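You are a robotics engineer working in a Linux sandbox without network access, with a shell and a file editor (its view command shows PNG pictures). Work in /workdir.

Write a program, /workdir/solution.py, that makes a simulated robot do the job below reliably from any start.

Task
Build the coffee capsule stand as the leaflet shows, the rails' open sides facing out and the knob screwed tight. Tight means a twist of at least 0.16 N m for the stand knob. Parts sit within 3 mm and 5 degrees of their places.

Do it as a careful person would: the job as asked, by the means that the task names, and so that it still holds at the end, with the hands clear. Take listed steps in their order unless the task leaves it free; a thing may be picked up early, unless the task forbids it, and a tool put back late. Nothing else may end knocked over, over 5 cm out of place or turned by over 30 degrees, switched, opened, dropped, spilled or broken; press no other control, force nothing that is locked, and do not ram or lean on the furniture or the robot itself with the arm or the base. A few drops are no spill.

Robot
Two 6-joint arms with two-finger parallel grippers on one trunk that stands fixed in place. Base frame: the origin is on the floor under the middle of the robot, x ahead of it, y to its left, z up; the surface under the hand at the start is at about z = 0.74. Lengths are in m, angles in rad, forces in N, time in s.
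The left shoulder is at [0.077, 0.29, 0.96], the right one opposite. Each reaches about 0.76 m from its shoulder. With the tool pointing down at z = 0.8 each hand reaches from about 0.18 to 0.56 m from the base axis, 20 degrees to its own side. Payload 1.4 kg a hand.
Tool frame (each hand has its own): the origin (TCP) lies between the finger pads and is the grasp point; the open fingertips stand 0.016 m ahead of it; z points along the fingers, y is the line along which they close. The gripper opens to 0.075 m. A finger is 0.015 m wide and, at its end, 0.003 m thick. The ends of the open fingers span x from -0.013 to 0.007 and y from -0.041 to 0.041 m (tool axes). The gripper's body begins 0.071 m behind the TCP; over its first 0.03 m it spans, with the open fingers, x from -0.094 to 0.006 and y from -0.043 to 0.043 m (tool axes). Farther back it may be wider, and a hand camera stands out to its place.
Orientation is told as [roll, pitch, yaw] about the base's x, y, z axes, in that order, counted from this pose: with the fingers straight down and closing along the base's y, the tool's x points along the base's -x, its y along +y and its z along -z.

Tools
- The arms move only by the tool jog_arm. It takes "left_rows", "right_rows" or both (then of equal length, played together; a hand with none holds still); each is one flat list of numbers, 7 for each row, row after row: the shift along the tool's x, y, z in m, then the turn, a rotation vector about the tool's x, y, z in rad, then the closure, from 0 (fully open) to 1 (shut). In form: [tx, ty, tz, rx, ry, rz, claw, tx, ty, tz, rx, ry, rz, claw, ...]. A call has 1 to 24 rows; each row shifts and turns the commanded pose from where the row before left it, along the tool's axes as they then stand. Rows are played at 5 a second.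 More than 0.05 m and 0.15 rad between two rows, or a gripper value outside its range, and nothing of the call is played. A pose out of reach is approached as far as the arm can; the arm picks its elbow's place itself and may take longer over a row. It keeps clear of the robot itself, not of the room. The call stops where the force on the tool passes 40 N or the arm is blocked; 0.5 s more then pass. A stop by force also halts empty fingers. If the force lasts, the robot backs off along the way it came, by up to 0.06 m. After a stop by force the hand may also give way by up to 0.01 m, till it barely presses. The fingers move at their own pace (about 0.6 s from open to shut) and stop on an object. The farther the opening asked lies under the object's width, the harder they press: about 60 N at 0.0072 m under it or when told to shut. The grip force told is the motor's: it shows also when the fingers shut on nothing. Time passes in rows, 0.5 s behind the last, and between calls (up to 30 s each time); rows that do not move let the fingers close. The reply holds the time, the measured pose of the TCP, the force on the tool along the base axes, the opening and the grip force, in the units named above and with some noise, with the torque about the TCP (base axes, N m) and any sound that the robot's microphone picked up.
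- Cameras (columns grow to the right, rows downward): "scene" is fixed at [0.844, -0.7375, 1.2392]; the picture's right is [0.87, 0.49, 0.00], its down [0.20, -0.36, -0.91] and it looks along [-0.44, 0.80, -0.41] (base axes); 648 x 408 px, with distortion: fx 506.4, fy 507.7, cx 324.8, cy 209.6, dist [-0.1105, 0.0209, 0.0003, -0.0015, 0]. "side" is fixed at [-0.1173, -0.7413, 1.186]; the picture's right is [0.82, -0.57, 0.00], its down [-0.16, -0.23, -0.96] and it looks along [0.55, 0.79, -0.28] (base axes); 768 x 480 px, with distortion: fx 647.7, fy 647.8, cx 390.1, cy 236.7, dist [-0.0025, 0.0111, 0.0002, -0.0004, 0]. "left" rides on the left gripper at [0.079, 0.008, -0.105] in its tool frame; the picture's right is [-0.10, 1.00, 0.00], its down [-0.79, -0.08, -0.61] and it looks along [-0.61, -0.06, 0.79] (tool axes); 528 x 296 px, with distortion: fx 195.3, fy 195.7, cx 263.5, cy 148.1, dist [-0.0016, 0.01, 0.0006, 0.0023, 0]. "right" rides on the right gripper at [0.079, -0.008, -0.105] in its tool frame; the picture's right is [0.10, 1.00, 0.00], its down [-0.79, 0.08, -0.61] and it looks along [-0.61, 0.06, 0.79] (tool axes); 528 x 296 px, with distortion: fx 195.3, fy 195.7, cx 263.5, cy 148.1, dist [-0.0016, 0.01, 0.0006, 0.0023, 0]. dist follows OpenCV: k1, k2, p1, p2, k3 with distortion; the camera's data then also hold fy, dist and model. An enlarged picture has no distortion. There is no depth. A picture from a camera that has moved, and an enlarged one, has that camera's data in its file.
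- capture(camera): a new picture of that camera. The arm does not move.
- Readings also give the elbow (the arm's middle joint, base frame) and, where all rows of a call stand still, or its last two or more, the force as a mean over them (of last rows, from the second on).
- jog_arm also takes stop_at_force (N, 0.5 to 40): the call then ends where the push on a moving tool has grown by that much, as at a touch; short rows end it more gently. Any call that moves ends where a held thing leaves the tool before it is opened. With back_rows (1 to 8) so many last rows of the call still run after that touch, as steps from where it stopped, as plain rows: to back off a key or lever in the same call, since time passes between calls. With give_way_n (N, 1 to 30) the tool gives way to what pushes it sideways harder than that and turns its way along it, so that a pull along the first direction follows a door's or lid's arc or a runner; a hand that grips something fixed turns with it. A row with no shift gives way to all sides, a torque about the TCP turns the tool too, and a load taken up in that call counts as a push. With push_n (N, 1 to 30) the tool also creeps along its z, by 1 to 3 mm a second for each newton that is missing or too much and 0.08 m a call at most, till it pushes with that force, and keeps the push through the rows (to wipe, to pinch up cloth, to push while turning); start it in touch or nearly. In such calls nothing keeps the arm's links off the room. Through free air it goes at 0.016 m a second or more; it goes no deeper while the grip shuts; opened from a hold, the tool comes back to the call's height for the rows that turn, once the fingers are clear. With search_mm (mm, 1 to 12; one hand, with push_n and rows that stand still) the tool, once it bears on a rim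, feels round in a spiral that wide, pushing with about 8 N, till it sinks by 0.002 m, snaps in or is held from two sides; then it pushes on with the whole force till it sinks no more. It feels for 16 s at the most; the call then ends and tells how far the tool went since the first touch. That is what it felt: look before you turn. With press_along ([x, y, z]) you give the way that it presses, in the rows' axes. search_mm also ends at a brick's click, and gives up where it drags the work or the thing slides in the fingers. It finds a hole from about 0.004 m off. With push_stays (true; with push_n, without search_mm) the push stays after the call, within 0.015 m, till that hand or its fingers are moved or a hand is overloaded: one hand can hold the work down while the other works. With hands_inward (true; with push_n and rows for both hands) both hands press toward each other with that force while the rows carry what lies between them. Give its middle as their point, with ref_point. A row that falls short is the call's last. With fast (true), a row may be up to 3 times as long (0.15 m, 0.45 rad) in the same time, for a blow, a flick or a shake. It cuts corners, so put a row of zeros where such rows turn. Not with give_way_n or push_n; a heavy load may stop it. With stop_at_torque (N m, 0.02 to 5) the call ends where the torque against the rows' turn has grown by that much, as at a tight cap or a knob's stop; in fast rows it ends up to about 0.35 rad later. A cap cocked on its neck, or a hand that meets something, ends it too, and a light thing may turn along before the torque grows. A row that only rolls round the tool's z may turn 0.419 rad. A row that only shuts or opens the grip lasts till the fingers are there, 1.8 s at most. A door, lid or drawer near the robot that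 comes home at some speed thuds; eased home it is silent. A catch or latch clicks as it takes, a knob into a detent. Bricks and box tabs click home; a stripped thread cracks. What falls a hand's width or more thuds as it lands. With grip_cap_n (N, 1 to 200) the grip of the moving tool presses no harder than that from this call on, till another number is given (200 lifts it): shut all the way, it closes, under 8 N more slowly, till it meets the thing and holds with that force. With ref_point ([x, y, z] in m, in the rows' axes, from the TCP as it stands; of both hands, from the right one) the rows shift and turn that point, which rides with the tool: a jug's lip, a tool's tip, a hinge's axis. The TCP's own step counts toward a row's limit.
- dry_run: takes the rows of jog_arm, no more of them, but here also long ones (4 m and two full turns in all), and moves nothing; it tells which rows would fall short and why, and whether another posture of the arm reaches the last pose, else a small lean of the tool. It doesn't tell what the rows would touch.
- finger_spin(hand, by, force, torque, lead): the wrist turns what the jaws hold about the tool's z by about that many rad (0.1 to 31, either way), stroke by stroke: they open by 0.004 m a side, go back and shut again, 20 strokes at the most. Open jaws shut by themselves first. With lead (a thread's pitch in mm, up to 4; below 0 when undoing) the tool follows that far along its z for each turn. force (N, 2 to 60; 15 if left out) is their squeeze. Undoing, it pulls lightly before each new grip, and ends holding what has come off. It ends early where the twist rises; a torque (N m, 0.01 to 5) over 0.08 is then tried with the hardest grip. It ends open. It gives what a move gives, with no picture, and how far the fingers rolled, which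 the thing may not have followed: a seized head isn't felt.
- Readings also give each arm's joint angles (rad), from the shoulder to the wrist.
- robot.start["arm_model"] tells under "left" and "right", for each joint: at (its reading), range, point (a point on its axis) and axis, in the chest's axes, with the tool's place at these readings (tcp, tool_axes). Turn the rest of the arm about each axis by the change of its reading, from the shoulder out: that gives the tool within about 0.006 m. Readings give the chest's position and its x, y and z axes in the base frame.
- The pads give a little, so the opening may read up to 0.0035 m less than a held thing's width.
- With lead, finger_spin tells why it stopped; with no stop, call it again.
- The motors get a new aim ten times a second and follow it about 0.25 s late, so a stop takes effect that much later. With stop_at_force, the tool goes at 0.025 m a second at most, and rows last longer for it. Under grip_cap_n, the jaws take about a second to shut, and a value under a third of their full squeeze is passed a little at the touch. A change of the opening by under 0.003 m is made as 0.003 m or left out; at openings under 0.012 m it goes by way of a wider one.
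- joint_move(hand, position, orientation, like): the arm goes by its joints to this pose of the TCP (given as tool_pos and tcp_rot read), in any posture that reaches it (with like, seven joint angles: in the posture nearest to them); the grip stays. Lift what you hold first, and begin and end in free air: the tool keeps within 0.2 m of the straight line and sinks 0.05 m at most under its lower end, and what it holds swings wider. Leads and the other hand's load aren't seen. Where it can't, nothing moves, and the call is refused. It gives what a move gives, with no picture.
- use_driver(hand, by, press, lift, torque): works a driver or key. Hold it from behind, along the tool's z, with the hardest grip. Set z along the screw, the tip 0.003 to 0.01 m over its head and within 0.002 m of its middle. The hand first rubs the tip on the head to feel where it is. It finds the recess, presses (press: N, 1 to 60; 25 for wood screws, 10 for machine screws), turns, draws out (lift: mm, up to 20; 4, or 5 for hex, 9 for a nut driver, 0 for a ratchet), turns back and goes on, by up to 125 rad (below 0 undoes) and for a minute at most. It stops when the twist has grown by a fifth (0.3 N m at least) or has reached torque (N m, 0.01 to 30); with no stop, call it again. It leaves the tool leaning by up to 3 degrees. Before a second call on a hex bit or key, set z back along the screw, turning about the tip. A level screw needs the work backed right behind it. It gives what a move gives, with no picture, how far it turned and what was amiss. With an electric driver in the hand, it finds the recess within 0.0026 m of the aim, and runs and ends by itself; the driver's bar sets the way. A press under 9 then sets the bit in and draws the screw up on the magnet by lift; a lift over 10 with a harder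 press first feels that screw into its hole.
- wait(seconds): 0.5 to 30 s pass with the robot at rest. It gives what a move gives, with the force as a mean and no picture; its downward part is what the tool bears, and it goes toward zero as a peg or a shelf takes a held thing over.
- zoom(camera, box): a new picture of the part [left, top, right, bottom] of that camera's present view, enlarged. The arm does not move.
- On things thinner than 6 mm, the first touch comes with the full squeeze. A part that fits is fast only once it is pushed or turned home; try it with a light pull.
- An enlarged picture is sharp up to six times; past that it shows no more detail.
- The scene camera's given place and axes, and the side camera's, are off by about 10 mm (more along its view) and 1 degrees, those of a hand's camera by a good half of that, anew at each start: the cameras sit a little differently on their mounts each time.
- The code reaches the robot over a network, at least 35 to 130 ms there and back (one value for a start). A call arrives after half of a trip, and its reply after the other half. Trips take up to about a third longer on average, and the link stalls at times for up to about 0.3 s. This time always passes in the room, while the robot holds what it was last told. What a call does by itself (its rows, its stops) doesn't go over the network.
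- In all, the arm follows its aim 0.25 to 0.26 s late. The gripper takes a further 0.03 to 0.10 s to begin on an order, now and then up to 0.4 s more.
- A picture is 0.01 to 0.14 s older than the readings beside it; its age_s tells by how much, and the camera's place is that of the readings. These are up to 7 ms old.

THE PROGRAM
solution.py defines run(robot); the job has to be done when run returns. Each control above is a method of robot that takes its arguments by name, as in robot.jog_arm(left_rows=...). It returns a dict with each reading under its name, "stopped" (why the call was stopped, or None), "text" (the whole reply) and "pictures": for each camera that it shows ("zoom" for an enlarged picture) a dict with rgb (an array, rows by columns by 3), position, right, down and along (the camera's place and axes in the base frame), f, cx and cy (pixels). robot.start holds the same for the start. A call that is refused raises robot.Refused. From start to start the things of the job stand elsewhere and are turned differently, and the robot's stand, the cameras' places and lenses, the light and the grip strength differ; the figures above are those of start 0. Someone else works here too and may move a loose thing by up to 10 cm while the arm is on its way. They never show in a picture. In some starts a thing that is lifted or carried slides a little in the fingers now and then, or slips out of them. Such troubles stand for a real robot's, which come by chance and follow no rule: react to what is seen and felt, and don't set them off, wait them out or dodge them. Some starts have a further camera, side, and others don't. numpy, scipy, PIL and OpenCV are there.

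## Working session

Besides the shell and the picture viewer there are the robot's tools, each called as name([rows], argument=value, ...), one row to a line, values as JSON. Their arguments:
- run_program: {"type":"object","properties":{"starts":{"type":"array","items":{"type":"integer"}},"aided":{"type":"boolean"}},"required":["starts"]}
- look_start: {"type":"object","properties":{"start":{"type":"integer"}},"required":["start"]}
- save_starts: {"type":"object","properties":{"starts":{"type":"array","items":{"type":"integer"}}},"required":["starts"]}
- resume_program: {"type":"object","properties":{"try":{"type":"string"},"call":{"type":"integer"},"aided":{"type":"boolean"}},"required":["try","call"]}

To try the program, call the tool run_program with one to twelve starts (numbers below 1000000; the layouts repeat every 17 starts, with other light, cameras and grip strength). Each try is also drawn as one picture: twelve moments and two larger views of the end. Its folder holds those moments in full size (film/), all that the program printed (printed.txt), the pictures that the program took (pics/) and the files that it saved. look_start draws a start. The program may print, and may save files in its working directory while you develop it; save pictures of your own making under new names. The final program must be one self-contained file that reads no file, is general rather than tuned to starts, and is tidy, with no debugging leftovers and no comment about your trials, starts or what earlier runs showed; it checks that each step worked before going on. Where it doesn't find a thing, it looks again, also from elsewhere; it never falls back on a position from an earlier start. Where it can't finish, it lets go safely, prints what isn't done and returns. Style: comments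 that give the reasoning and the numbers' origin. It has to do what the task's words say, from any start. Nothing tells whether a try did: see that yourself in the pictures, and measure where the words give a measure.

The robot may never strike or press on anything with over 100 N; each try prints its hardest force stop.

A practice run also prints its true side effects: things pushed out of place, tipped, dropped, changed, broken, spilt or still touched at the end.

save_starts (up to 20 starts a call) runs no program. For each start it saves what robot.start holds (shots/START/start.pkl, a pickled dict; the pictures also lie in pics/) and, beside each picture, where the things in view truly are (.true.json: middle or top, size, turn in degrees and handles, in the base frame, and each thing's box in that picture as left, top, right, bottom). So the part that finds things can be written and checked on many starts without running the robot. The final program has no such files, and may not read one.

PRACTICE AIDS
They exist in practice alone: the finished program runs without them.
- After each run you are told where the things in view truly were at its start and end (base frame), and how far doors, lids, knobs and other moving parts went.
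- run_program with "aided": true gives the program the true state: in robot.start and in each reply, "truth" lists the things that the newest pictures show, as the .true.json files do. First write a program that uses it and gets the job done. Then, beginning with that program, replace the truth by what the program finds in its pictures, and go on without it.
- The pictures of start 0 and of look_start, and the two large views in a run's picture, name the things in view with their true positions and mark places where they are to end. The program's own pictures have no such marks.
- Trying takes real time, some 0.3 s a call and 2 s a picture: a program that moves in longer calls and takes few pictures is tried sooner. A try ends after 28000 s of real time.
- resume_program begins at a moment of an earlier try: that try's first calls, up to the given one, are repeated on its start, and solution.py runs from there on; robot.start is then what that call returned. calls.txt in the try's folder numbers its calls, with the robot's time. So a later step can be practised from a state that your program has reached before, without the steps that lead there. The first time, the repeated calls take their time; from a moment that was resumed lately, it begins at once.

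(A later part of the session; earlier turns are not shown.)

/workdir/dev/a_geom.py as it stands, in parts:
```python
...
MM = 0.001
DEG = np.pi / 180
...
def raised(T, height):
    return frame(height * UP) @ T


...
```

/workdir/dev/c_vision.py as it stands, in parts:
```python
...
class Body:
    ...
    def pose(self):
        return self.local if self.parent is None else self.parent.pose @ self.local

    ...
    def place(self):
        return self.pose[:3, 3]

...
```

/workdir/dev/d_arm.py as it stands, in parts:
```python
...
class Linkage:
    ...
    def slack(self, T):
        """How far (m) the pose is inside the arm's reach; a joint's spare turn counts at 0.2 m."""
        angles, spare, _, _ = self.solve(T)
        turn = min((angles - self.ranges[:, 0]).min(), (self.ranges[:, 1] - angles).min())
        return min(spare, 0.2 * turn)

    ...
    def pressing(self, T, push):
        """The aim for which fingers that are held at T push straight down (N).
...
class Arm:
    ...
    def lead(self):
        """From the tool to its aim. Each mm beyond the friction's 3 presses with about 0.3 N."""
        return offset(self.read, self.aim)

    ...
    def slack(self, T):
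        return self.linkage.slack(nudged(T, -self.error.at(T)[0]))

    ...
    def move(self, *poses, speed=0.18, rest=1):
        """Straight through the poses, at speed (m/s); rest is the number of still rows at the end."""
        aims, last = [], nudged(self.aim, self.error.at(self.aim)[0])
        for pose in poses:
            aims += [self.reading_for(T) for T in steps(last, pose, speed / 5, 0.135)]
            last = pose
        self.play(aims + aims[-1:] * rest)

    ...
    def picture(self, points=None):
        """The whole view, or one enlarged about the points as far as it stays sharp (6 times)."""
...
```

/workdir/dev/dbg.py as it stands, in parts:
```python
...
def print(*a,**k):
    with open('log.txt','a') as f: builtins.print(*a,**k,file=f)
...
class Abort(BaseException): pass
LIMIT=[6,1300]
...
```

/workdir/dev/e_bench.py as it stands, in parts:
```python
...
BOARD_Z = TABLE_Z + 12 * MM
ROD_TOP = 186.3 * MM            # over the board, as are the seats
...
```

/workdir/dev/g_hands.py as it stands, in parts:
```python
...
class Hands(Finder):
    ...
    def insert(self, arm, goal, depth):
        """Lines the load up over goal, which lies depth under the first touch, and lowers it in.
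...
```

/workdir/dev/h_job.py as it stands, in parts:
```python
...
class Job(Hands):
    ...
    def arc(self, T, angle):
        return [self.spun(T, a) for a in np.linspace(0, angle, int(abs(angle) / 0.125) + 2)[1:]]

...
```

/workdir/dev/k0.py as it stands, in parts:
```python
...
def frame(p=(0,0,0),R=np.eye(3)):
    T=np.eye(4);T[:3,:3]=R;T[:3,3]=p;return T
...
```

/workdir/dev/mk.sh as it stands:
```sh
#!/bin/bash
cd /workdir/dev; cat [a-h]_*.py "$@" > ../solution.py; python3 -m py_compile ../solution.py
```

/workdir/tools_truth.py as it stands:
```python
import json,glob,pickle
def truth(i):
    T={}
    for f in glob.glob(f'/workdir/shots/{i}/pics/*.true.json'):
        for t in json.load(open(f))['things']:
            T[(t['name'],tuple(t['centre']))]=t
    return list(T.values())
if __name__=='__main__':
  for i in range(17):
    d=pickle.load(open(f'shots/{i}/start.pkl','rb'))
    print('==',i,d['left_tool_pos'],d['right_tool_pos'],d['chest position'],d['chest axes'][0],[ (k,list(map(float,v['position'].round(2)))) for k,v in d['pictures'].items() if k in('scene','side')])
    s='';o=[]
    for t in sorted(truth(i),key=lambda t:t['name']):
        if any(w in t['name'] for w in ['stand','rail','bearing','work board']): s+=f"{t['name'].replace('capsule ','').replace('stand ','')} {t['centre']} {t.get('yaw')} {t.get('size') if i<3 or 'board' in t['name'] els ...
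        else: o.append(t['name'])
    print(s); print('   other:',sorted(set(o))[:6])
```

View /workdir/v/a.png

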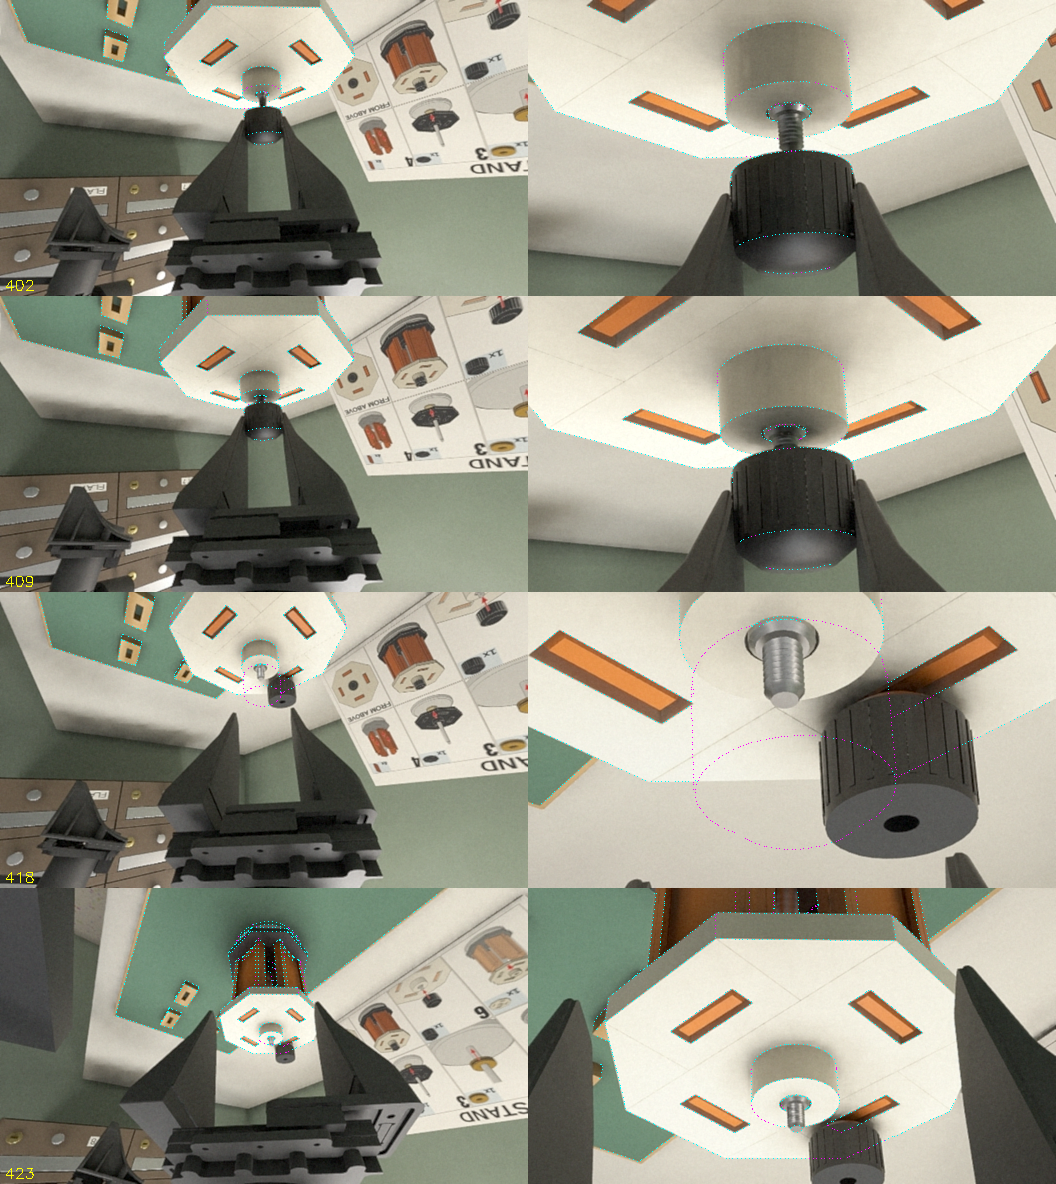

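```bash
cd /workdir; for r in runs/0[12]*; do n=$(sed -n '/plan knob/,/start_thread/p' $r/log.txt 2>/dev/null | grep -c "lower"); [ "$n" -gt 1 ] && echo $r $n; done; cat dev/drop.py dev/xs.py dev/x4.py dev/dry.py dev/drydrop.py dryall
```

```text
runs/017_start34 4
runs/017_start39 2
runs/022_start61 2
runs/026_start53 4
runs/026_start58 2
runs/026_start63 2
runs/027_start103 4
runs/027_start108 2
runs/027_start112 2
runs/029_start114 2
runs/029_start115 4

# ---- practice with parts let fall on purpose ----
LIMIT[:]=40,1500; Finder.ROUNDS=5
DONE=set(); SKIP=set(); TRIES={}
def truth_log(tag):
    with open('truth.pkl','ab') as f: pickle.dump((SPY.n,tag,SPY.truth),f)
_carry=Hands.carry
def carry(s,arm,goal):
    p=arm.load; rng=np.random.default_rng(int(abs(SPY.start['left_tool_pos'][0])*1e4)+s.parts.index(p))
    k0=int(abs(SPY.start['left_tool_pos'][1])*1e4)%3
    if p in DONE or (p in s.rails and s.rails.index(p)<k0): return _carry(s,arm,goal)
    DONE.add(p)
    if rng.random()<.25:
        aims=[arm.reading_for(T) for T in steps(arm.pose,raised(arm.pose,.025),.01,1)]; aims+=aims[-1:]*2; k=3; how='lift'
    else:
        s.lift(arm); aims=[]; last=arm.pose
        for T in s.route(arm,goal@inv(p.local)): aims+=[arm.reading_for(X) for X in steps(last,T,.036,.135)]; last=T
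        k=min(len(aims),int(rng.choice([2,2,3,3,4,6]))); aims=(aims+aims[-1:]*2)[:k+2]; how=f'travel {k}'
    rows=[]
    for i,(A,B) in enumerate(itertools.pairwise([arm.aim,*aims])):
        d=inv(A)@B; rows+=[*d[:3,3],*rotvec(d[:3,:3]),1 if i<k else 1-(p.width+10)/75]
    arm.reply=SPY.jog_arm(**{arm.side+'_rows':[float(v) for v in rows]}); arm.aim=arm.read if arm.reply['stopped'] else aims[-1]; arm.gap=p.width+10
    arm.play([arm.aim]*5); outside('scene',p.place*[1,1,0]+[0,0,.8],.45,'drop')
    print(f'[{SPY.n}] DROP',how,p.name,(p.place-s.board.place)/MM,'->',[x for x in tru(p.name.split()[0]) if p.name!='rail' or x[2]>5]); truth_log(p.name)
    raise Trouble('dropped')
Hands.carry=carry
_todo=Job.to_do
Job.to_do=lambda s:[p for p in _todo(s) if p not in SKIP]
_search=Finder.search
def search(s,p,*a,**k):
    if _search(s,p,*a,**k): return True
    if p in s.parts: print(f'[{SPY.n}] NOT FOUND',p.name); SKIP.add(p); s.parts.remove(p); raise Next()
Finder.search=search; GONE=[]
class Next(Exception): pass
def bodies_of(s): return [s.board,s.foot,s.ring,s.black,*s.rails,s.cream,s.knob,s.left.hand,s.right.hand,s.left.camera,s.right.camera]
_hun=Finder.hunches
def hun(s,arm,view,part,lift):
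    if part in bodies_of(s): record(s,arm,[view],{part:None}); truth_log('hunch')
    return _hun(s,arm,view,part,lift)
Finder.hunches=hun
_adv=Job.advance
def adv(s):
    try: _adv(s)
    except Next: pass
    if s.at_hand and s.at_hand.failures>7: raise Abort()
    if SKIP and s.to_do() and s.to_do()[0] not in s.rails: raise Abort()
Job.advance=adv
def slot(B,k): return B.black.pose@upright([0,0,0],k*np.pi/2)@frame([-SLOT_RADIUS,0,PLATE+RAIL_HALF])
def save(B,tag):
    for a in B.arms: a.robot=None
    pickle.dump((SPY.n,{k:(b.local,[x for x in allb(B)].index(b.parent) if b.parent else None) for k,b in enumerate(allb(B))},[{k:v for k,v in vars(a).items() if k in('aim','gap')}|{'err':{k:v for k,v in vars(a.error).items() if k!='linkage'}} for a in B.arms]),open(tag+'.pkl','wb'))
    for a in B.arms: a.robot=SPY
    print('SAVED',tag,SPY.n)
def allb(B): return [B.board,*B.parts]+[b for a in B.arms for b in(a.hand,a.camera)]
def start(B):
    B.board.local=frame([*tru('foot')[0][0][:2],BOARD_Z])
    for b,w in((B.ring,'bearing'),(B.knob,'knob'),(B.black,'black'),(B.cream,'cream')):
        c,y,_=tru(w)[0]; b.local=upright([*c[:2],BOARD_Z],y*DEG)
    for A in B.right,B.left:
        y=B.board.place[1]+A.sign*.2
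        for x,h,l in[(.3,20,10),(.36,35,25)]:
            B.travel(A,frame([x,y,1.0],attitude(-A.sign*h*DEG,l*DEG)))
            if l==10: print('mount',B.find_mount(A))
            v=A.picture()
            fit([v],B.landmarks+B.rails,B.scene(A),{A.hand:(A.pose,A.error.at(A.read)[1])},(24,20,16,12,8,6,4,3)); B.look(A)
        B.park(A)
def thread(B,part,seat,yaws):
    rod=B.board.place; tip=rod+ROD_TOP*UP
    A,hold,goal=B.plan(part,[upright(tip+.012*UP,y) for y in yaws]); print('PLAN',part.name,A.side,lean_of(hold)/DEG,heading_of(part.pose@hold)/DEG,heading_of(goal@hold)/DEG)
    B.park(B.other(A)); B.grasp(A,part,hold); B.carry(A,goal)
    for k in range(2):
        B.sight(A,part,spread(1,1,2,2),[[tip+.01*UP,tip-.04*UP]]); A.settle(raised(goal,-.008)@inv(part.local),part.local[:3,3])
    print('short',B.lower(A,raised(goal,-.03))); st(A,'on rod')
    print('short',B.lower(A,raised(goal,max(-.095,seat-.004-ROD_TOP-.012)),.02 if seat<.1 else .005)); st(A,'low')
    B.release(A,upright(rod+seat*UP,bearing_of(part.pose[:3,0])))
    A.move(frame(-.06*level(heading_of(A.pose))+.008*UP)@A.pose); print(part.name,tru(part.name.split()[0]))
def run(robot):
    global SPY
    SPY=robot=Spy(robot); B=Hands(robot); start(B); rod=B.board.place; tip=rod+ROD_TOP*UP; K=B.knob
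    A,hold,goal=B.plan(K,[upright(tip+.012*UP,y*DEG) for y in range(0,360,30)]); print('PLAN',A.side,lean_of(hold)/DEG,heading_of(goal@hold)/DEG)
    B.grasp(A,K,hold); B.carry(A,goal)
    for k in range(2):
        B.sight(A,K,spread(1,1,2,2),[[tip+.01*UP,tip-.04*UP]]); A.settle(raised(goal,-.009)@inv(K.local),K.local[:3,3])
    print('short',B.lower(A,raised(goal,-.022),3*MM)); st(A,'on stud'); print(tru('knob'),[t for t in SPY.truth if 'knob' in t['name']])
    outside('scene',tip,.07,'on')
    th=A.toward(rod); about=lambda a: upright(rod,a)@frame(-rod); lean=lean_of(hold)
    def G(h):
        R=attitude(h,lean); return frame(np.r_[rod[:2],K.place[2]]+K.grip-R@PAD,R)
    A.relax(); tight=0
    for stroke in range(45):
        h=heading_of(A.pose); h1=th-45*DEG
        for g in np.linspace(h,h1,4)[1:]:
            A.move(*[raised(G(x),-.003) for x in np.linspace(h,g,6)[1:]],rest=2); h=g
            print(f'[{SPY.n}] s{stroke} h {h/DEG:.0f} off',(K.place-tip)/MM,'lead',(A.lead/SC)[[2,5]],'F',A.value('ft_force'),'Mz',A.value('torque')[2],round(A.opening,1),tru('knob'))
        tight+=A.lead[5]<-2*DEG
        if tight>2: break
        B.release(A,upright(np.r_[rod[:2],K.place[2]]),margin=12)
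        A.move(*[G(x) for x in np.linspace(h,th+45*DEG,15)[1:]])
        B.sight(A,K,spread(1,2,2,2)); print('   knob',(K.place-tip)/MM,tilt_of(K.pose)/DEG,tru('knob'))
        A.settle(G(th+45*DEG)); A.grip(0,[20,35,60][tight]); K.put(K.pose,A.hand); A.load=K
    B.release(A,K.pose,margin=20); A.move(raised(A.pose,.04)); outside('scene',tip,.07,'end')
"""kinematic dry run with perfect vision"""
import pickle,glob,json,time,sys,traceback
sys.path.insert(0,'/workdir')
exec(''.join(open(f).read() for f in sorted(glob.glob('/workdir/dev/[a-h]_*.py'))))
np.set_printoptions(precision=0,suppress=True,linewidth=200)
from tools_truth import truth
class Mock:
    class Refused(Exception): pass
    def __init__(s,i):
        s.start=pickle.load(open(f'/workdir/shots/{i}/start.pkl','rb')); s.n=0; s.rows=0; s.T={}; s.worst=(1,); s.slack=1
    def jog_arm(s,**k):
        side='left' if 'left_rows' in k else 'right'; arm=getattr(s.job,side); T=s.T.get(side,arm.read); s.n+=1
        for r in np.reshape(k[side+'_rows'],(-1,7)):
            assert norm(r[:3])<=.05 and norm(r[3:6])<=.15,r
            T=T@frame(r[:3],rot(r[3:6])); s.rows+=1
            if arm.linkage.slack(T)<s.slack: s.slack=arm.linkage.slack(T); s.where='<'.join(f.name for f in traceback.extract_stack()[-3:-7:-1])
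        s.T[side]=T; w=(1-r[6])*75
        if w==0 and k.get('grip_cap_n',8)==8 and not arm.load and norm(apply(T,PAD)[:2]-s.job.foot.place[:2])<.004: w=10
        if w==0: w=min((p for p in s.job.parts[1:] if p.known),key=lambda p:norm(p.outline-apply(T,PAD)).min()+.1*norm(p.place-apply(T,PAD))).width if not arm.load else arm.load.width
        tq=.4 if s.job.knob.known and s.job.knob.place[2]<BOARD_Z+KNOB_SEAT-.002 else .05
        return {'stopped':None,side+'_tool_pos':T[:3,3],side+'_tcp_rot':Rotation.from_matrix(T[:3,:3]@FINGERS_DOWN).as_euler('xyz'),side+'_grip_width':w*MM,side+'_torque':[0,0,tq]}
share_met=lambda *a:1.0
Arm.picture=lambda s,p=None:None
class Dry(Job):
    log=[]
    def find_board(s):
        s.board.local=frame([*s.true['foot'][:2,3],BOARD_Z])
        for a in s.arms: a.move(frame([.34,a.sign*.28,1],attitude(-a.sign*45*DEG,20*DEG)))
        s.setup(s)
    def measure(s,*a): return []
    def search(s,p,arm,expected=(),height=0):
        if p.last_pose is None or p.name=='foot':
            p.put(s.true[p.name])
            if p is s.ring:
                o=list(s.viewpoints(s.board.place+CELLS[:2])); a,T,_=o[s.rng.integers(len(o))]; s.travel(a,T)
        else: p.put(p.last_pose)
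        return True
    def lower(s,arm,goal,sag,stride=.005):
        Job.lower(s,arm,goal,sag,.02) if goal[2,3]>.7 else 0
        floor=BOARD_Z-(arm.load.shape.cloud@goal[2,:3]).min()
        arm.move(raised(goal,max(.004,floor-goal[2,3]))@inv(arm.load.local)); return .004
    def sight_knob(s,arm): s.knob.local[2,3]=max(KNOB_SEAT,s.kz); s.kz-=.0006
    def leave_knob(s,arm): Job.leave_knob(s,arm); s.knob.local[2,3]=max(KNOB_SEAT,s.kz); arm.move(s.knob_grip(heading_of(arm.pose),35*DEG))
    def start_thread(s,arm,goal,depth):
        s.kz=KNOB_START; P=Linkage.pressing; Linkage.pressing=lambda l,T,p:P(l,T,max(p,0))
        try: Job.start_thread(s,arm,goal,depth)
        finally: Linkage.pressing=P
    def plan(s,p,*a,**k):
        r=Job.plan(s,p,*a,**k); s.log.append(p.name[:2]+(f':{r[0].side[0]}{lean_of(r[1])/DEG:.0f}{r[2].name[:2]}'+'D'*(p.name=='rail' and bool(r[1][2,3]<.037)) if r else '-')); return r
    def learn(s,*a): pass
    def withdraw(s,arm):
        Job.withdraw(s,arm); c=s.clearance(arm,arm.pose)
        if c<.011: s.log.append(f'!{c/MM:.0f}')
    def grasp(s,arm,p,hold):
        Job.grasp(s,arm,p,hold)
        if s.log[-1][-1]=='-': s.log.append(f'G{arm.side[0]}{lean_of(arm.pose)/DEG:.0f}')
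    def shove(s,p):
        o=min(s.shoves(p),key=lambda x:x[0],default=None); P=p.pose; Job.shove(s,p); d=o[2][-1][:3,3]-o[2][0][:3,3]; s.log.append(f'shove{o[1].side[0]}{bearing_of(d)/DEG:.0f}')
        P=frame(.85*d)@P; p.last_pose=flattened(p,P) if p.name=='rail' else P
    def swivel(s,arm):
        s.log.append(f'sw{lean_of(inv(arm.load.local))/DEG:.0f}'); Job.swivel(s,arm)
    def put_aside(s,arm):
        p=arm.load; Job.put_aside(s,arm); t=tilt_of(p.pose)/DEG; s.log.append(f'put{t:.0f}')
        if p.name=='rail' and t>5: p.put(flattened(p,p.pose))
        if p.name!='rail':
            z=p.pose[:3,2]; p.put(p.resting(np.r_[p.place[:2],BOARD_Z],rot([0,0,bearing_of(z)])@rot([0,(0 if t<50 else 90 if t<118 else 180)*DEG,0])))
    def advance(s):
        s.before(s)
        if s.to_do()[0] is s.cream and not hasattr(s,'su'):
            s.su=1
            for r in s.rails[:2]: s.stand_up(r); s.log.append('up'+s.busy.side[0])
        Job.advance(s)
    def recover(s):
        s.bad+=1
        if s.bad>3: raise Hopeless('dry')
        Job.recover(s)
def dry(i,setup=lambda j:0,seed=0,before=lambda j:0):
    m=Mock(i); j=m.job=Dry(m); j.before=before; j.log=[]; j.bad=0; j.setup=setup; j.rng=np.random.default_rng(seed); j.true={'foot':frame([.41,.05,BOARD_Z] if i==10 else [.46,-.05,BOARD_Z])}
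    for t in truth(i):
        for name,word,dz in (('foot','foot',0),('bearing','bearing',0),('black disc','black',0),('cream disc','cream',0),('knob','knob',0)):
            if word in t['name']:
                j.true[name]=upright([*t['centre'][:2],BOARD_Z],t.get('yaw',0)*DEG*(name!='foot'))
                if t.get('tilt',0)>20: j.true[name]=frame([t['centre'][0]+.003,t['centre'][1],.750],rot([0,-40*DEG,0]))
    t=time.time()
    try: j.build(); [j.park(a) for a in j.arms]; res='ok'
    except (Trouble,Hopeless) as e: res='FAIL '+str(e)
    log=' '.join(k+(f'x{n}' if n>1 else '') for k,n in ((k,len(list(g))) for k,g in itertools.groupby(j.log)))
    print(i,res,m.n,'%.0fs'%(time.time()-t),'slack %.0f'%(m.slack/MM),m.where if m.slack<.006 else '',log,flush=True); return j
if __name__=='__main__':
    for i in map(int,sys.argv[1:]): dry(i,seed=i)
"""random landings, one part at a time"""
from dry import *
import copy
def height(j,X):
    h=j.ground(X)
    for o in j.holders: h=np.where((abs(X-o.place)[:,:2]<[.014,.03]).all(1),BOARD_Z+.012,h)
    return np.where(norm((X-j.foot.place)[:,:2])<.065,BOARD_Z+.036,h)
def land(j,p,rng):
    for _ in range(1000):
        if p.name=='rail':
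            yaw=rng.normal(0,.7); t=rng.choice([90,-90]); a=.5*rng.random()**2; c=(1-a)*p.place+a*j.foot.place+rng.normal(0,.015,3)+np.sign(t)*rng.uniform(.02,.08)*level(yaw); c[2]=0
            side=rng.random()<.15; o=[]
            for u,v in itertools.product(range(-20,21,2),[90] if side else range(-24,25,3)):
                T=frame(c,rot([0,0,yaw])@rot([0,(t+u)*DEG,0])@rot([0,0,v*DEG])); X=apply(T,p.shape.cloud); o.append(raised(T,(height(j,X)-X[:,2]).max()))
            T=min(o,key=lambda T:T[2,3]); t='side' if side else 'up' if t>0 else 'down'
        else:
            a=rng.random()**1.5; c=(1-a)*p.place+a*j.foot.place+rng.normal(0,.05,3); c[2]=j.ground(c[None])[0]
            t={'knob':rng.choice([0,90,90])}.get(p.name,0); T=p.resting(c,rot([0,0,rng.uniform(0,6.3)])@rot([0,t*DEG,0]))
        X=apply(T,p.shape.cloud)
        if all(b.shape.distance(apply(inv(b.pose),X)).min()>-.001 for b in j.things() if b is not p): return T,t
def before(j):
    p=j.to_do()[0]
    if not j.foot.known: j.find_stand(); [j.search(q,j.busy) for q in j.parts if not q.known]
    if p.name[:2] not in sys.argv[1] or getattr(j,'inner',0): return
    for k in range(int(sys.argv[2])):
        c=copy.deepcopy(j,{id(x):x for x in [j.left.robot.start,j.left.lens,j.right.lens,*[b.shape for b in j.things()]]}); c.inner=1; c.log=[]; q=c.to_do()[0]; T,t=land(c,q,j.rng); q.put(T); res='LOOP'; t0=time.time()
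        try:
            for _ in range(12):
                c.advance()
                if q.seat: res='ok'; break
        except Trouble as e: res='FAIL '+str(e)+' '+'<'.join(f.name for f in traceback.extract_tb(e.__traceback__)[:3:-1])
        print(I,j.parts.index(p),p.name,t,(T[:3,3]-j.board.place)/MM,'%.0f'%(bearing_of(T[:3,2])/DEG),res,'%.0fs'%(time.time()-t0),*[x for x in c.log if x[-1]!='-'],flush=True)
for I in map(int,sys.argv[3:]): dry(I,seed=I,before=before)
#!/bin/bash
cd /workdir; export OMP_NUM_THREADS=1 OPENBLAS_NUM_THREADS=1
python3 dev/dry.py 0 1 2 3 4 5 6 7 8 > /tmp/d1 2>&1 & python3 dev/dry.py 9 10 11 12 13 14 15 16 >/tmp/d2 2>&1; wait; cat /tmp/d1 /tmp/d2 | sed 's/se / /g;s/sl//g'
```

```bash
cd /workdir; for r in 026_start53 026_start58 027_start103 029_start114 029_start115; do echo == $r; sed -n '/plan knob/,/start_thread/p' runs/$r/log.txt | grep -v look | cut -c1-130; done; grep -h -A3 start_thread runs/02[6-9]_*/log.txt | grep -o "knob:[0-9]*([0-9./]*)" | tr '\n' ' '
```

```text
== 026_start53
[471] plan knob right lean 45 z 12 from 45 to seat 40 
[482] grasp r lead [-2.7 -0.8 -0.5] gap 27.1 off [ 0.7 0.4 0.5 0.1 -0. 0.1] 
[505] lower 5.8 r lead [ -4.1 -2.7 -18.5] gap 27.1 
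[507] lower 5.8 r lead [-10.3 -6.1 -18.1] gap 27.1 
[509] lower 5.8 r lead [-10.2 -6.3 -18.2] gap 27.1 
[524] lower 5.0 r lead [ -0.4 -1.4 -16. ] gap 27.1 
[531] start_thread 185.1 (3s)
== 026_start58
[388] plan knob right lean 40 z 12 from 45 to seat 49 
[399] grasp r lead [-0.1 -1.6 -0.5] gap 26.8 off [-0.1 -0.1 0.1 -0.3 -0. -0.1] (2s)
[416] lower 6.3 r lead [ -0.8 -1.3 -10.3] gap 26.8 
[419] lower 3.6 r lead [ 0.5 -1. -9.8] gap 26.8 
[426] start_thread 184.3 
== 027_start103
[638] plan knob left lean 40 z 12 from -74 to seat -45 
[648] grasp l lead [-1.6 0.3 -2.2] gap 26.8 off [ 0.1 -0.5 0.5 -0.2 -0.2 0. ] 
[663] lower 5.8 l lead [ 0. 1.8 -12.9] gap 26.8 
[665] lower 5.5 l lead [ -5.5 7.5 -14. ] gap 26.8 
[667] lower 6.1 l lead [ -7.2 5.6 -14.9] gap 26.8 
[679] lower 3.3 l lead [-1.1 -0.7 -8.5] gap 26.8 
[686] start_thread 184.2 (4s)
== 029_start114
[397] plan knob left lean 40 z 12 from -64 to seat -35 
[409] grasp l lead [-0.4 0.3 -1.7] gap 26.8 off [ 0.4 0.9 -0.3 0.1 0. 0.2] 
[425] lower 5.9 l lead [ 0.3 0.7 -11. ] gap 26.8 
[428] lower 2.8 l lead [ 1.3 0.9 -11.8] gap 26.8 
[435] start_thread 183.7 (2s)
== 029_start115
[485] plan knob left lean 40 z 12 from -29 to seat -30 
[495] grasp l lead [-1. 2.1 0.3] gap 26.9 off [-0.5 0.2 0.1 -0. 0. -0. ] 
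[511] lower 5.6 l lead [ -1.2 -1. -10.8] gap 26.9 
[513] lower 6.0 l lead [ -7.9 3.8 -12.1] gap 26.9 
[515] lower 6.2 l lead [ -7.8 3.8 -11.8] gap 26.9 
[533] lower 2.6 l lead [ 0.4 -0. -12.3] gap 26.9 
[540] start_thread 183.7 (3s)
knob:94(1.9/0.3) knob:86(0.4/0.3) knob:95(0.2/0.3) knob:93(0.4/0.3) knob:80(0.3/0.3) knob:79(0.1/0.0) knob:95(0.7/0.3) knob:92(0.1/0.1) knob:93(0.2/0.6) knob:88(1.2/0.3) knob:83(0.2/0.0) knob:86(0.3/0.2) knob:94(0.8/0.2) knob:88(0.2/0.1) knob:88(0.3/0.2) knob:94(1.1/0.2) knob:86(0.4/0.2) knob:79(0.3/0.3) knob:85(0.5/0.3) knob:81(0.3/0.3) knob:81(0.1/0.0) knob:92(0.4/0.2) knob:91(0.2/0.3) knob:82(0.5/0.4) knob:86(0.6/0.3) knob:75(0.3/0.1) knob:77(0.1/0.0) knob:84(0.7/0.4) knob:82(0.1/0.0) knob:82(0.0/0.0) knob:83(1.2/0.2) knob:84(0.0/0.0) knob:83(0.0/0.0) knob:95(0.4/0.3) knob:88(0.3/0.2) knob:95(0.4/0.3) knob:82(0.3/0.3) knob:83(0.0/0.0) knob:81(0.1/0.1) knob:90(0.5/0.3) knob:84(0.4/0.1) knob:83(0.1/0.0) knob:88(0.1/0.3) knob:90(0.0/0.0) knob:89(0.2/0.4) knob:85(0.5/0.1) knob:86(0.2/0.3) knob:84(0.2/0.3) knob:91(1.1/0.4) knob:94(0.3/0.1) knob:94(0.3/0.7) knob:93(0.7/0.4) knob:92(0.2/0.1) knob:86(0.1/0.2) knob:93(0.2/0.3) knob:85(0.2/0.1) knob:92(0.4/0.4) knob:82(0.5/0.3) knob:82(0.0/0.0) knob:81(0.0/0.0) knob:89(1.3/0.2) knob:85(0.1/0.1) knob:88(0.0/0.1) knob:89(0.6/0.3) knob:89(0.0/0.1) knob:78(0.3/0.6) knob:95(0.6/0.3) knob:91(0.2/0.1) knob:88(0.5/0.4) knob:94(0.5/0.3) knob:88(0.0/0.1) knob:90(0.2/0.3) knob:89(0.4/0.3) knob:90(0.1/0.1) knob:84(0.3/0.3) knob:87(0.4/0.3) knob:87(0.1/0.1) knob:91(0.2/0.4) knob:88(0.3/0.4) knob:89(0.3/0.4) knob:88(0.2/0.1) knob:14(0.4/0.3) knob:18(1.4/0.2) knob:15(0.3/0.4) knob:91(0.6/0.2) knob:91(0.3/0.2) knob:95(0.1/0.1) knob:91(0.8/0.3) knob:82(0.4/0.2) knob:83(0.2/0.1) knob:80(0.7/0.2) knob:79(0.1/0.2) knob:79(0.0/0.0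) 
```

```bash
cd /workdir/dev; cat > x5.py <<'EOF'

# ---- experiment: how well does a pull tell that the thread has caught ----
LIMIT[:]=8,500
def kz(s,arm):
    arm.picture(); t=[x for x in SPY.truth if 'knob' in x['name']]; f=[x for x in SPY.truth if 'foot' in x['name']]
    return f"est {(s.knob.place[2]-BOARD_Z)/MM:.1f} true {[(x['centre'],x.get('tilt')) for x in t]} foot {[x['centre'] for x in f]} lead {arm.lead[:3]/MM}"
def pulls(s,arm,T,tag):
    print(f'[{SPY.n}]',tag,'down',kz(s,arm))
    for f in (2.5,4,5.5):
        arm.move(arm.linkage.pressing(T,-f)); print(f'[{SPY.n}]',tag,f,kz(s,arm))
def start_thread(s,arm,goal,depth):
    for turn in (0,20,60):
        sag=s.insert(arm,goal,depth); print('sag',sag[:3]/MM)
        T=frame([*s.foot.place[:2],s.knob.place[2]],goal.pose[:3,:3])@inv(s.knob.local)
        way=[T,*itertools.takewhile(lambda T: arm.slack(T)>0.01,s.arc(T,-turn*DEG))]
        arm.move(*[arm.linkage.pressing(T,1.5) for T in way])
        pulls(s,arm,way[-1],f'turn {turn}')
        if s.knob.place[2]<BOARD_Z+ROD_TOP+3*MM: print('CAUGHT'); break
        arm.move(raised(T,0.015))
    raise Abort()
Job.start_thread=start_thread
Job.to_do=lambda s:[s.knob]
EOF
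./mk.sh dbg.py x5.py
```

```text
(no output)
```

run_program(starts=[120,53,115,119], aided=true)

```text
start 120: the program ran to its end; ended at 98 s after 102 calls; force stops 0; side effects: cs knob is still touched; picture: runs/030_start120/film.png
truly, at the start (base frame, m): thrust bearing middle [0.355, 0.085, 0.756], turned 68.0 degrees; black stand disc middle [0.241, 0.007, 0.764], turned -177.0 degrees; capsule rail middle [0.428, -0.22, 0.821], turned -90.0 degrees; capsule rail middle [0.428, -0.32, 0.821], turned -90.0 degrees; capsule rail middle [0.328, -0.22, 0.821], turned -90.0 degrees; capsule rail middle [0.328, -0.32, 0.821], turned -90.0 degrees; cream stand disc middle [0.519, 0.2, 0.764], turned 68.0 degrees; stand knob middle [0.277, -0.123, 0.763], turned -122.0 degrees; letter box door of flat 8 middle [0.242, -0.646, 1.007], turned to 0.0 degrees (shut 0.0, open 88.0); letter flap of flat 8 middle [0.242, -0.646, 1.04], turned to -0.0 degrees (shut 0.0, open 80.0); letter box lock of flat 8 middle [0.142, -0.66, 0.99], turned to 0.0 degrees (shut 0.0, open 90.0); letter box door of flat 6 middle [0.242, -0.646, 1.132], turned to 0.0 degrees (shut 0.0, open 88.0); letter box lock of flat 7 middle [0.412, -0.66, 0.99], turned to 0.0 degrees (shut 0.0, open 90.0); letter box lock of flat 6 middle [0.142, -0.66, 1.115], turned to 0.0 degrees (shut 0.0, open 90.0); letter flap of flat 6 middle [0.242, -0.646, 1.165], turned to -0.0 degrees (shut 0.0, open 80.0); letter box lock of flat 5 middle [0.412, -0.66, 1.115], turned to 0.0 degrees (shut 0.0, open 90.0)
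truly, at the end (base frame, m): thrust bearing middle [0.355, 0.085, 0.756], turned 68.0 degrees; black stand disc middle [0.241, 0.007, 0.764], turned -177.0 degrees; capsule rail middle [0.428, -0.22, 0.821], turned -90.0 degrees; capsule rail middle [0.428, -0.32, 0.821], turned -90.0 degrees; capsule rail middle [0.328, -0.22, 0.821], turned -90.0 degrees; capsule rail middle [0.328, -0.32, 0.821], turned -90.0 degrees; cream stand disc middle [0.519, 0.2, 0.764], turned 68.0 degrees; stand knob middle [0.41, -0.05, 0.946], turned -116.0 degrees; capsule stand foot middle [0.41, -0.05, 0.845], turned -90.0 degrees; green work board middle [0.38, -0.05, 0.752], turned -90.0 degrees; letter box door of flat 8 middle [0.242, -0.646, 1.007], turned to 0.0 degrees (shut 0.0, open 88.0); letter flap of flat 8 middle [0.242, -0.646, 1.04], turned to -0.0 degrees (shut 0.0, open 80.0); letter box lock of flat 7 middle [0.412, -0.66, 0.99], turned to 0.0 degrees (shut 0.0, open 90.0); letter box door of flat 6 middle [0.242, -0.646, 1.132], turned to 0.0 degrees (shut 0.0, open 88.0); letter flap of flat 6 middle [0.242, -0.646, 1.165], turned to -0.0 degrees (shut 0.0, open 80.0); letter box lock of flat 5 middle [0.412, -0.66, 1.115], turned to 0.0 degrees (shut 0.0, open 90.0)
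truly, parts that move: letter box door of flat 8 turns from 0 (shut) to 88 (open) degrees: 0 at the start, 0 to 0 on the way, 0 at the end; letter flap of flat 8 turns from 0 (shut) to 80 (open) degrees: -0 at the start, -0 to -0 on the way, -0 at the end; letter box lock of flat 8 turns from 0 (shut) to 90 (open) degrees: 0 at the start, 0 to 0 on the way, 0 at the end; letter box door of flat 6 turns from 0 (shut) to 88 (open) degrees: 0 at the start, 0 to 0 on the way, 0 at the end; letter box lock of flat 7 turns from 0 (shut) to 90 (open) degrees: 0 at the start, 0 to 0 on the way, 0 at the end; letter box lock of flat 6 turns from 0 (shut) to 90 (open) degrees: 0 at the start, 0 to 0 on the way, 0 at the end; letter flap of flat 6 turns from 0 (shut) to 80 (open) degrees: -0 at the start, -0 to -0 on the way, -0 at the end; letter box lock of flat 5 turns from 0 (shut) to 90 (open) degrees: 0 at the start, 0 to 0 on the way, 0 at the end

start 53: the program ran to its end; ended at 112 s after 108 calls; force stops 0; side effects: cs knob is still touched; picture: runs/030_start53/film.png
truly, at the start (base frame, m): thrust bearing middle [0.34, -0.196, 0.756], turned 88.0 degrees; black stand disc middle [0.351, 0.08, 0.764], turned 125.0 degrees; capsule rail middle [0.528, -0.17, 0.821], turned -90.0 degrees; capsule rail middle [0.528, -0.27, 0.821], turned -90.0 degrees; capsule rail middle [0.428, -0.17, 0.821], turned -90.0 degrees; capsule rail middle [0.428, -0.27, 0.821], turned -90.0 degrees; cream stand disc middle [0.516, 0.296, 0.764], turned 145.0 degrees; stand knob middle [0.407, -0.069, 0.763], turned 50.0 degrees; green work board middle [0.48, 0.0, 0.752], turned -90.0 degrees; capsule stand foot middle [0.51, 0.0, 0.845], turned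 -90.0 degrees; letter box door of flat 8 middle [0.342, -0.596, 1.007], turned to 0.0 degrees (shut 0.0, open 88.0); letter flap of flat 8 middle [0.342, -0.596, 1.04], turned to -0.0 degrees (shut 0.0, open 80.0); letter box door of flat 6 middle [0.342, -0.596, 1.132], turned to 0.0 degrees (shut 0.0, open 88.0); letter box lock of flat 7 middle [0.512, -0.61, 0.99], turned to 0.0 degrees (shut 0.0, open 90.0)
truly, at the end (base frame, m): thrust bearing middle [0.34, -0.196, 0.756], turned 88.0 degrees; black stand disc middle [0.351, 0.08, 0.764], turned 125.0 degrees; capsule rail middle [0.528, -0.17, 0.821], turned -90.0 degrees; capsule rail middle [0.528, -0.27, 0.821], turned -90.0 degrees; capsule rail middle [0.428, -0.17, 0.821], turned -90.0 degrees; capsule rail middle [0.428, -0.27, 0.821], turned -90.0 degrees; cream stand disc middle [0.516, 0.296, 0.764], turned 145.0 degrees; stand knob middle [0.51, 0.0, 0.946], turned 39.0 degrees; capsule stand foot middle [0.51, 0.0, 0.845], turned -90.0 degrees; green work board middle [0.48, 0.0, 0.752], turned -90.0 degrees; capsule stand leaflet middle [0.761, -0.098, 0.873], turned -90.0 degrees
truly, parts that move: letter box door of flat 8 turns from 0 (shut) to 88 (open) degrees: 0 at the start, 0 to 0 on the way, 0 at the end; letter flap of flat 8 turns from 0 (shut) to 80 (open) degrees: -0 at the start, -0 to -0 on the way, -0 at the end; letter box door of flat 6 turns from 0 (shut) to 88 (open) degrees: 0 at the start, 0 to 0 on the way, 0 at the end; letter box lock of flat 7 turns from 0 (shut) to 90 (open) degrees: 0 at the start, 0 to 0 on the way, 0 at the end; letter box lock of flat 5 turns from 0 (shut) to 90 (open) degrees: 0 at the start, 0 to 0 on the way, 0 at the end; letter box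 lock of flat 8 turns from 0 (shut) to 90 (open) degrees: 0 at the start, 0 to 0 on the way, 0 at the end; letter box lock of flat 6 turns from 0 (shut) to 90 (open) degrees: 0 at the start, 0 to 0 on the way, 0 at the end; letter box door of flat 7 turns from 0 (shut) to 88 (open) degrees: 0 at the start, 0 to 0 on the way, 0 at the end

start 115: the program ran to its end; ended at 95 s after 104 calls; force stops 0; side effects: cs knob is still touched; picture: runs/030_start115/film.png
truly, at the start (base frame, m): thrust bearing middle [0.337, 0.142, 0.756], turned -14.0 degrees; black stand disc middle [0.38, 0.319, 0.764], turned 106.0 degrees; capsule rail middle [0.528, -0.07, 0.821], turned -90.0 degrees; capsule rail middle [0.528, -0.17, 0.821], turned -90.0 degrees; capsule rail middle [0.428, -0.07, 0.821], turned -90.0 degrees; capsule rail middle [0.428, -0.17, 0.821], turned -90.0 degrees; cream stand disc middle [0.572, 0.271, 0.764], turned -37.0 degrees; stand knob middle [0.373, 0.065, 0.763], turned -55.0 degrees; green work board middle [0.48, 0.1, 0.752], turned -90.0 degrees; capsule stand foot middle [0.51, 0.1, 0.845], turned -90.0 degrees; letter box door of flat 8 middle [0.342, -0.496, 1.007], turned to 0.0 degrees (shut 0.0, open 88.0); letter flap of flat 8 middle [0.342, -0.496, 1.04], turned to -0.0 degrees (shut 0.0, open 80.0); letter box lock of flat 8 middle [0.242, -0.51, 0.99], turned to 0.0 degrees (shut 0.0, open 90.0); letter box door of flat 6 middle [0.342, -0.496, 1.132], turned to 0.0 degrees (shut 0.0, open 88.0); letter box lock of flat 6 middle [0.242, -0.51, 1.115], turned to 0.0 degrees (shut 0.0, open 90.0); letter flap of flat 6 middle [0.342, -0.496, 1.165], turned to -0.0 degrees (shut 0.0, open 80.0)
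truly, at the end (base frame, m): thrust bearing middle [0.337, 0.142, 0.756], turned -14.0 degrees; black stand disc middle [0.38, 0.319, 0.764], turned 106.0 degrees; capsule rail middle [0.528, -0.07, 0.821], turned -90.0 degrees; capsule rail middle [0.528, -0.17, 0.821], turned -90.0 degrees; capsule rail middle [0.428, -0.07, 0.821], turned -90.0 degrees; capsule rail middle [0.428, -0.17, 0.821], turned -90.0 degrees; cream stand disc middle [0.572, 0.271, 0.764], turned -38.0 degrees; stand knob middle [0.51, 0.1, 0.946], turned -45.0 degrees; capsule stand foot middle [0.51, 0.1, 0.845], turned -90.0 degrees; letter box door of flat 8 middle [0.342, -0.496, 1.007], turned to 0.0 degrees (shut 0.0, open 88.0); letter flap of flat 8 middle [0.342, -0.496, 1.04], turned to -0.0 degrees (shut 0.0, open 80.0); green work board middle [0.48, 0.1, 0.752], turned -90.0 degrees; letter box lock of flat 8 middle [0.242, -0.51, 0.99], turned to 0.0 degrees (shut 0.0, open 90.0); letter box door of flat 6 middle [0.342, -0.496, 1.132], turned to 0.0 degrees (shut 0.0, open 88.0); letter box lock of flat 6 middle [0.242, -0.51, 1.115], turned to 0.0 degrees (shut 0.0, open 90.0); letter flap of flat 6 middle [0.342, -0.496, 1.165], turned to -0.0 degrees (shut 0.0, open 80.0)
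truly, parts that move: letter box door of flat 8 turns from 0 (shut) to 88 (open) degrees: 0 at the start, 0 to 0 on the way, 0 at the end; letter flap of flat 8 turns from 0 (shut) to 80 (open) degrees: -0 at the start, -0 to -0 on the way, -0 at the end; letter box lock of flat 8 turns from 0 (shut) to 90 (open) degrees: 0 at the start, 0 to 0 on the way, 0 at the end; letter box door of flat 6 turns from 0 (shut) to 88 (open) degrees: 0 at the start, 0 to 0 on the way, 0 at the end; letter box lock of flat 6 turns from 0 (shut) to 90 (open) degrees: 0 at the start, 0 to 0 on the way, 0 at the end; letter flap of flat 6 turns from 0 (shut) to 80 (open) degrees: -0 at the start, -0 to -0 on the way, -0 at the end; letter box lock of flat 7 turns from 0 (shut) to 90 (open) degrees: 0 at the start, 0 to 0 on the way, 0 at the end; letter box door of flat 7 turns from 0 (shut) to 88 (open) degrees: 0 at the start, 0 to 0 on the way, 0 at the end

start 119: the program ran to its end; ended at 87 s after 101 calls; force stops 0; side effects: cs knob is still touched; picture: runs/030_start119/film.png
truly, at the start (base frame, m): thrust bearing middle [0.356, 0.107, 0.756], turned -151.0 degrees; black stand disc middle [0.329, 0.349, 0.764], turned 13.0 degrees; capsule rail middle [0.478, -0.17, 0.821], turned -90.0 degrees; capsule rail middle [0.478, -0.27, 0.821], turned -90.0 degrees; capsule rail middle [0.378, -0.17, 0.821], turned -90.0 degrees; capsule rail middle [0.378, -0.27, 0.821], turned -90.0 degrees; cream stand disc middle [0.51, 0.168, 0.764], turned 46.0 degrees; stand knob middle [0.31, -0.046, 0.763], turned -175.0 degrees; green work board middle [0.43, 0.0, 0.752], turned -90.0 degrees; capsule stand foot middle [0.46, 0.0, 0.845], turned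 -90.0 degrees; capsule stand leaflet middle [0.73, -0.064, 0.873], turned -85.0 degrees
truly, at the end (base frame, m): thrust bearing middle [0.356, 0.107, 0.756], turned -151.0 degrees; black stand disc middle [0.329, 0.349, 0.764], turned 13.0 degrees; capsule rail middle [0.478, -0.17, 0.821], turned -90.0 degrees; capsule rail middle [0.478, -0.27, 0.821], turned -90.0 degrees; capsule rail middle [0.378, -0.17, 0.821], turned -90.0 degrees; capsule rail middle [0.378, -0.27, 0.821], turned -90.0 degrees; cream stand disc middle [0.51, 0.168, 0.764], turned 46.0 degrees; stand knob middle [0.46, 0.0, 0.946], turned -161.0 degrees; capsule stand foot middle [0.46, 0.0, 0.845], turned -90.0 degrees; letter box door of flat 8 middle [0.292, -0.596, 1.007], turned to 0.0 degrees (shut 0.0, open 88.0); letter flap of flat 8 middle [0.292, -0.596, 1.04], turned to -0.0 degrees (shut 0.0, open 80.0); green work board middle [0.43, 0.0, 0.752], turned -90.0 degrees; letter box door of flat 6 middle [0.292, -0.596, 1.132], turned to 0.0 degrees (shut 0.0, open 88.0); letter box lock of flat 8 middle [0.192, -0.61, 0.99], turned to 0.0 degrees (shut 0.0, open 90.0); letter flap of flat 6 middle [0.292, -0.596, 1.165], turned to -0.0 degrees (shut 0.0, open 80.0); letter box lock of flat 7 middle [0.462, -0.61, 0.99], turned to 0.0 degrees (shut 0.0, open 90.0)
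truly, parts that move: letter box door of flat 8 turns from 0 (shut) to 88 (open) degrees: 0 at the start, 0 to 0 on the way, 0 at the end; letter flap of flat 8 turns from 0 (shut) to 80 (open) degrees: -0 at the start, -0 to -0 on the way, -0 at the end; letter box door of flat 6 turns from 0 (shut) to 88 (open) degrees: 0 at the start, 0 to 0 on the way, 0 at the end; letter box lock of flat 8 turns from 0 (shut) to 90 (open) degrees: 0 at the start, 0 to 0 on the way, 0 at the end; letter box lock of flat 7 turns from 0 (shut) to 90 (open) degrees: 0 at the start, 0 to 0 on the way, 0 at the end; letter box lock of flat 5 turns from 0 (shut) to 90 (open) degrees: 0 at the start, 0 to 0 on the way, 0 at the end; letter box lock of flat 6 turns from 0 (shut) to 90 (open) degrees: 0 at the start, 0 to 0 on the way, 0 at the end; letter box door of flat 7 turns from 0 (shut) to 88 (open) degrees: 0 at the start, 0 to 0 on the way, 0 at the end
```

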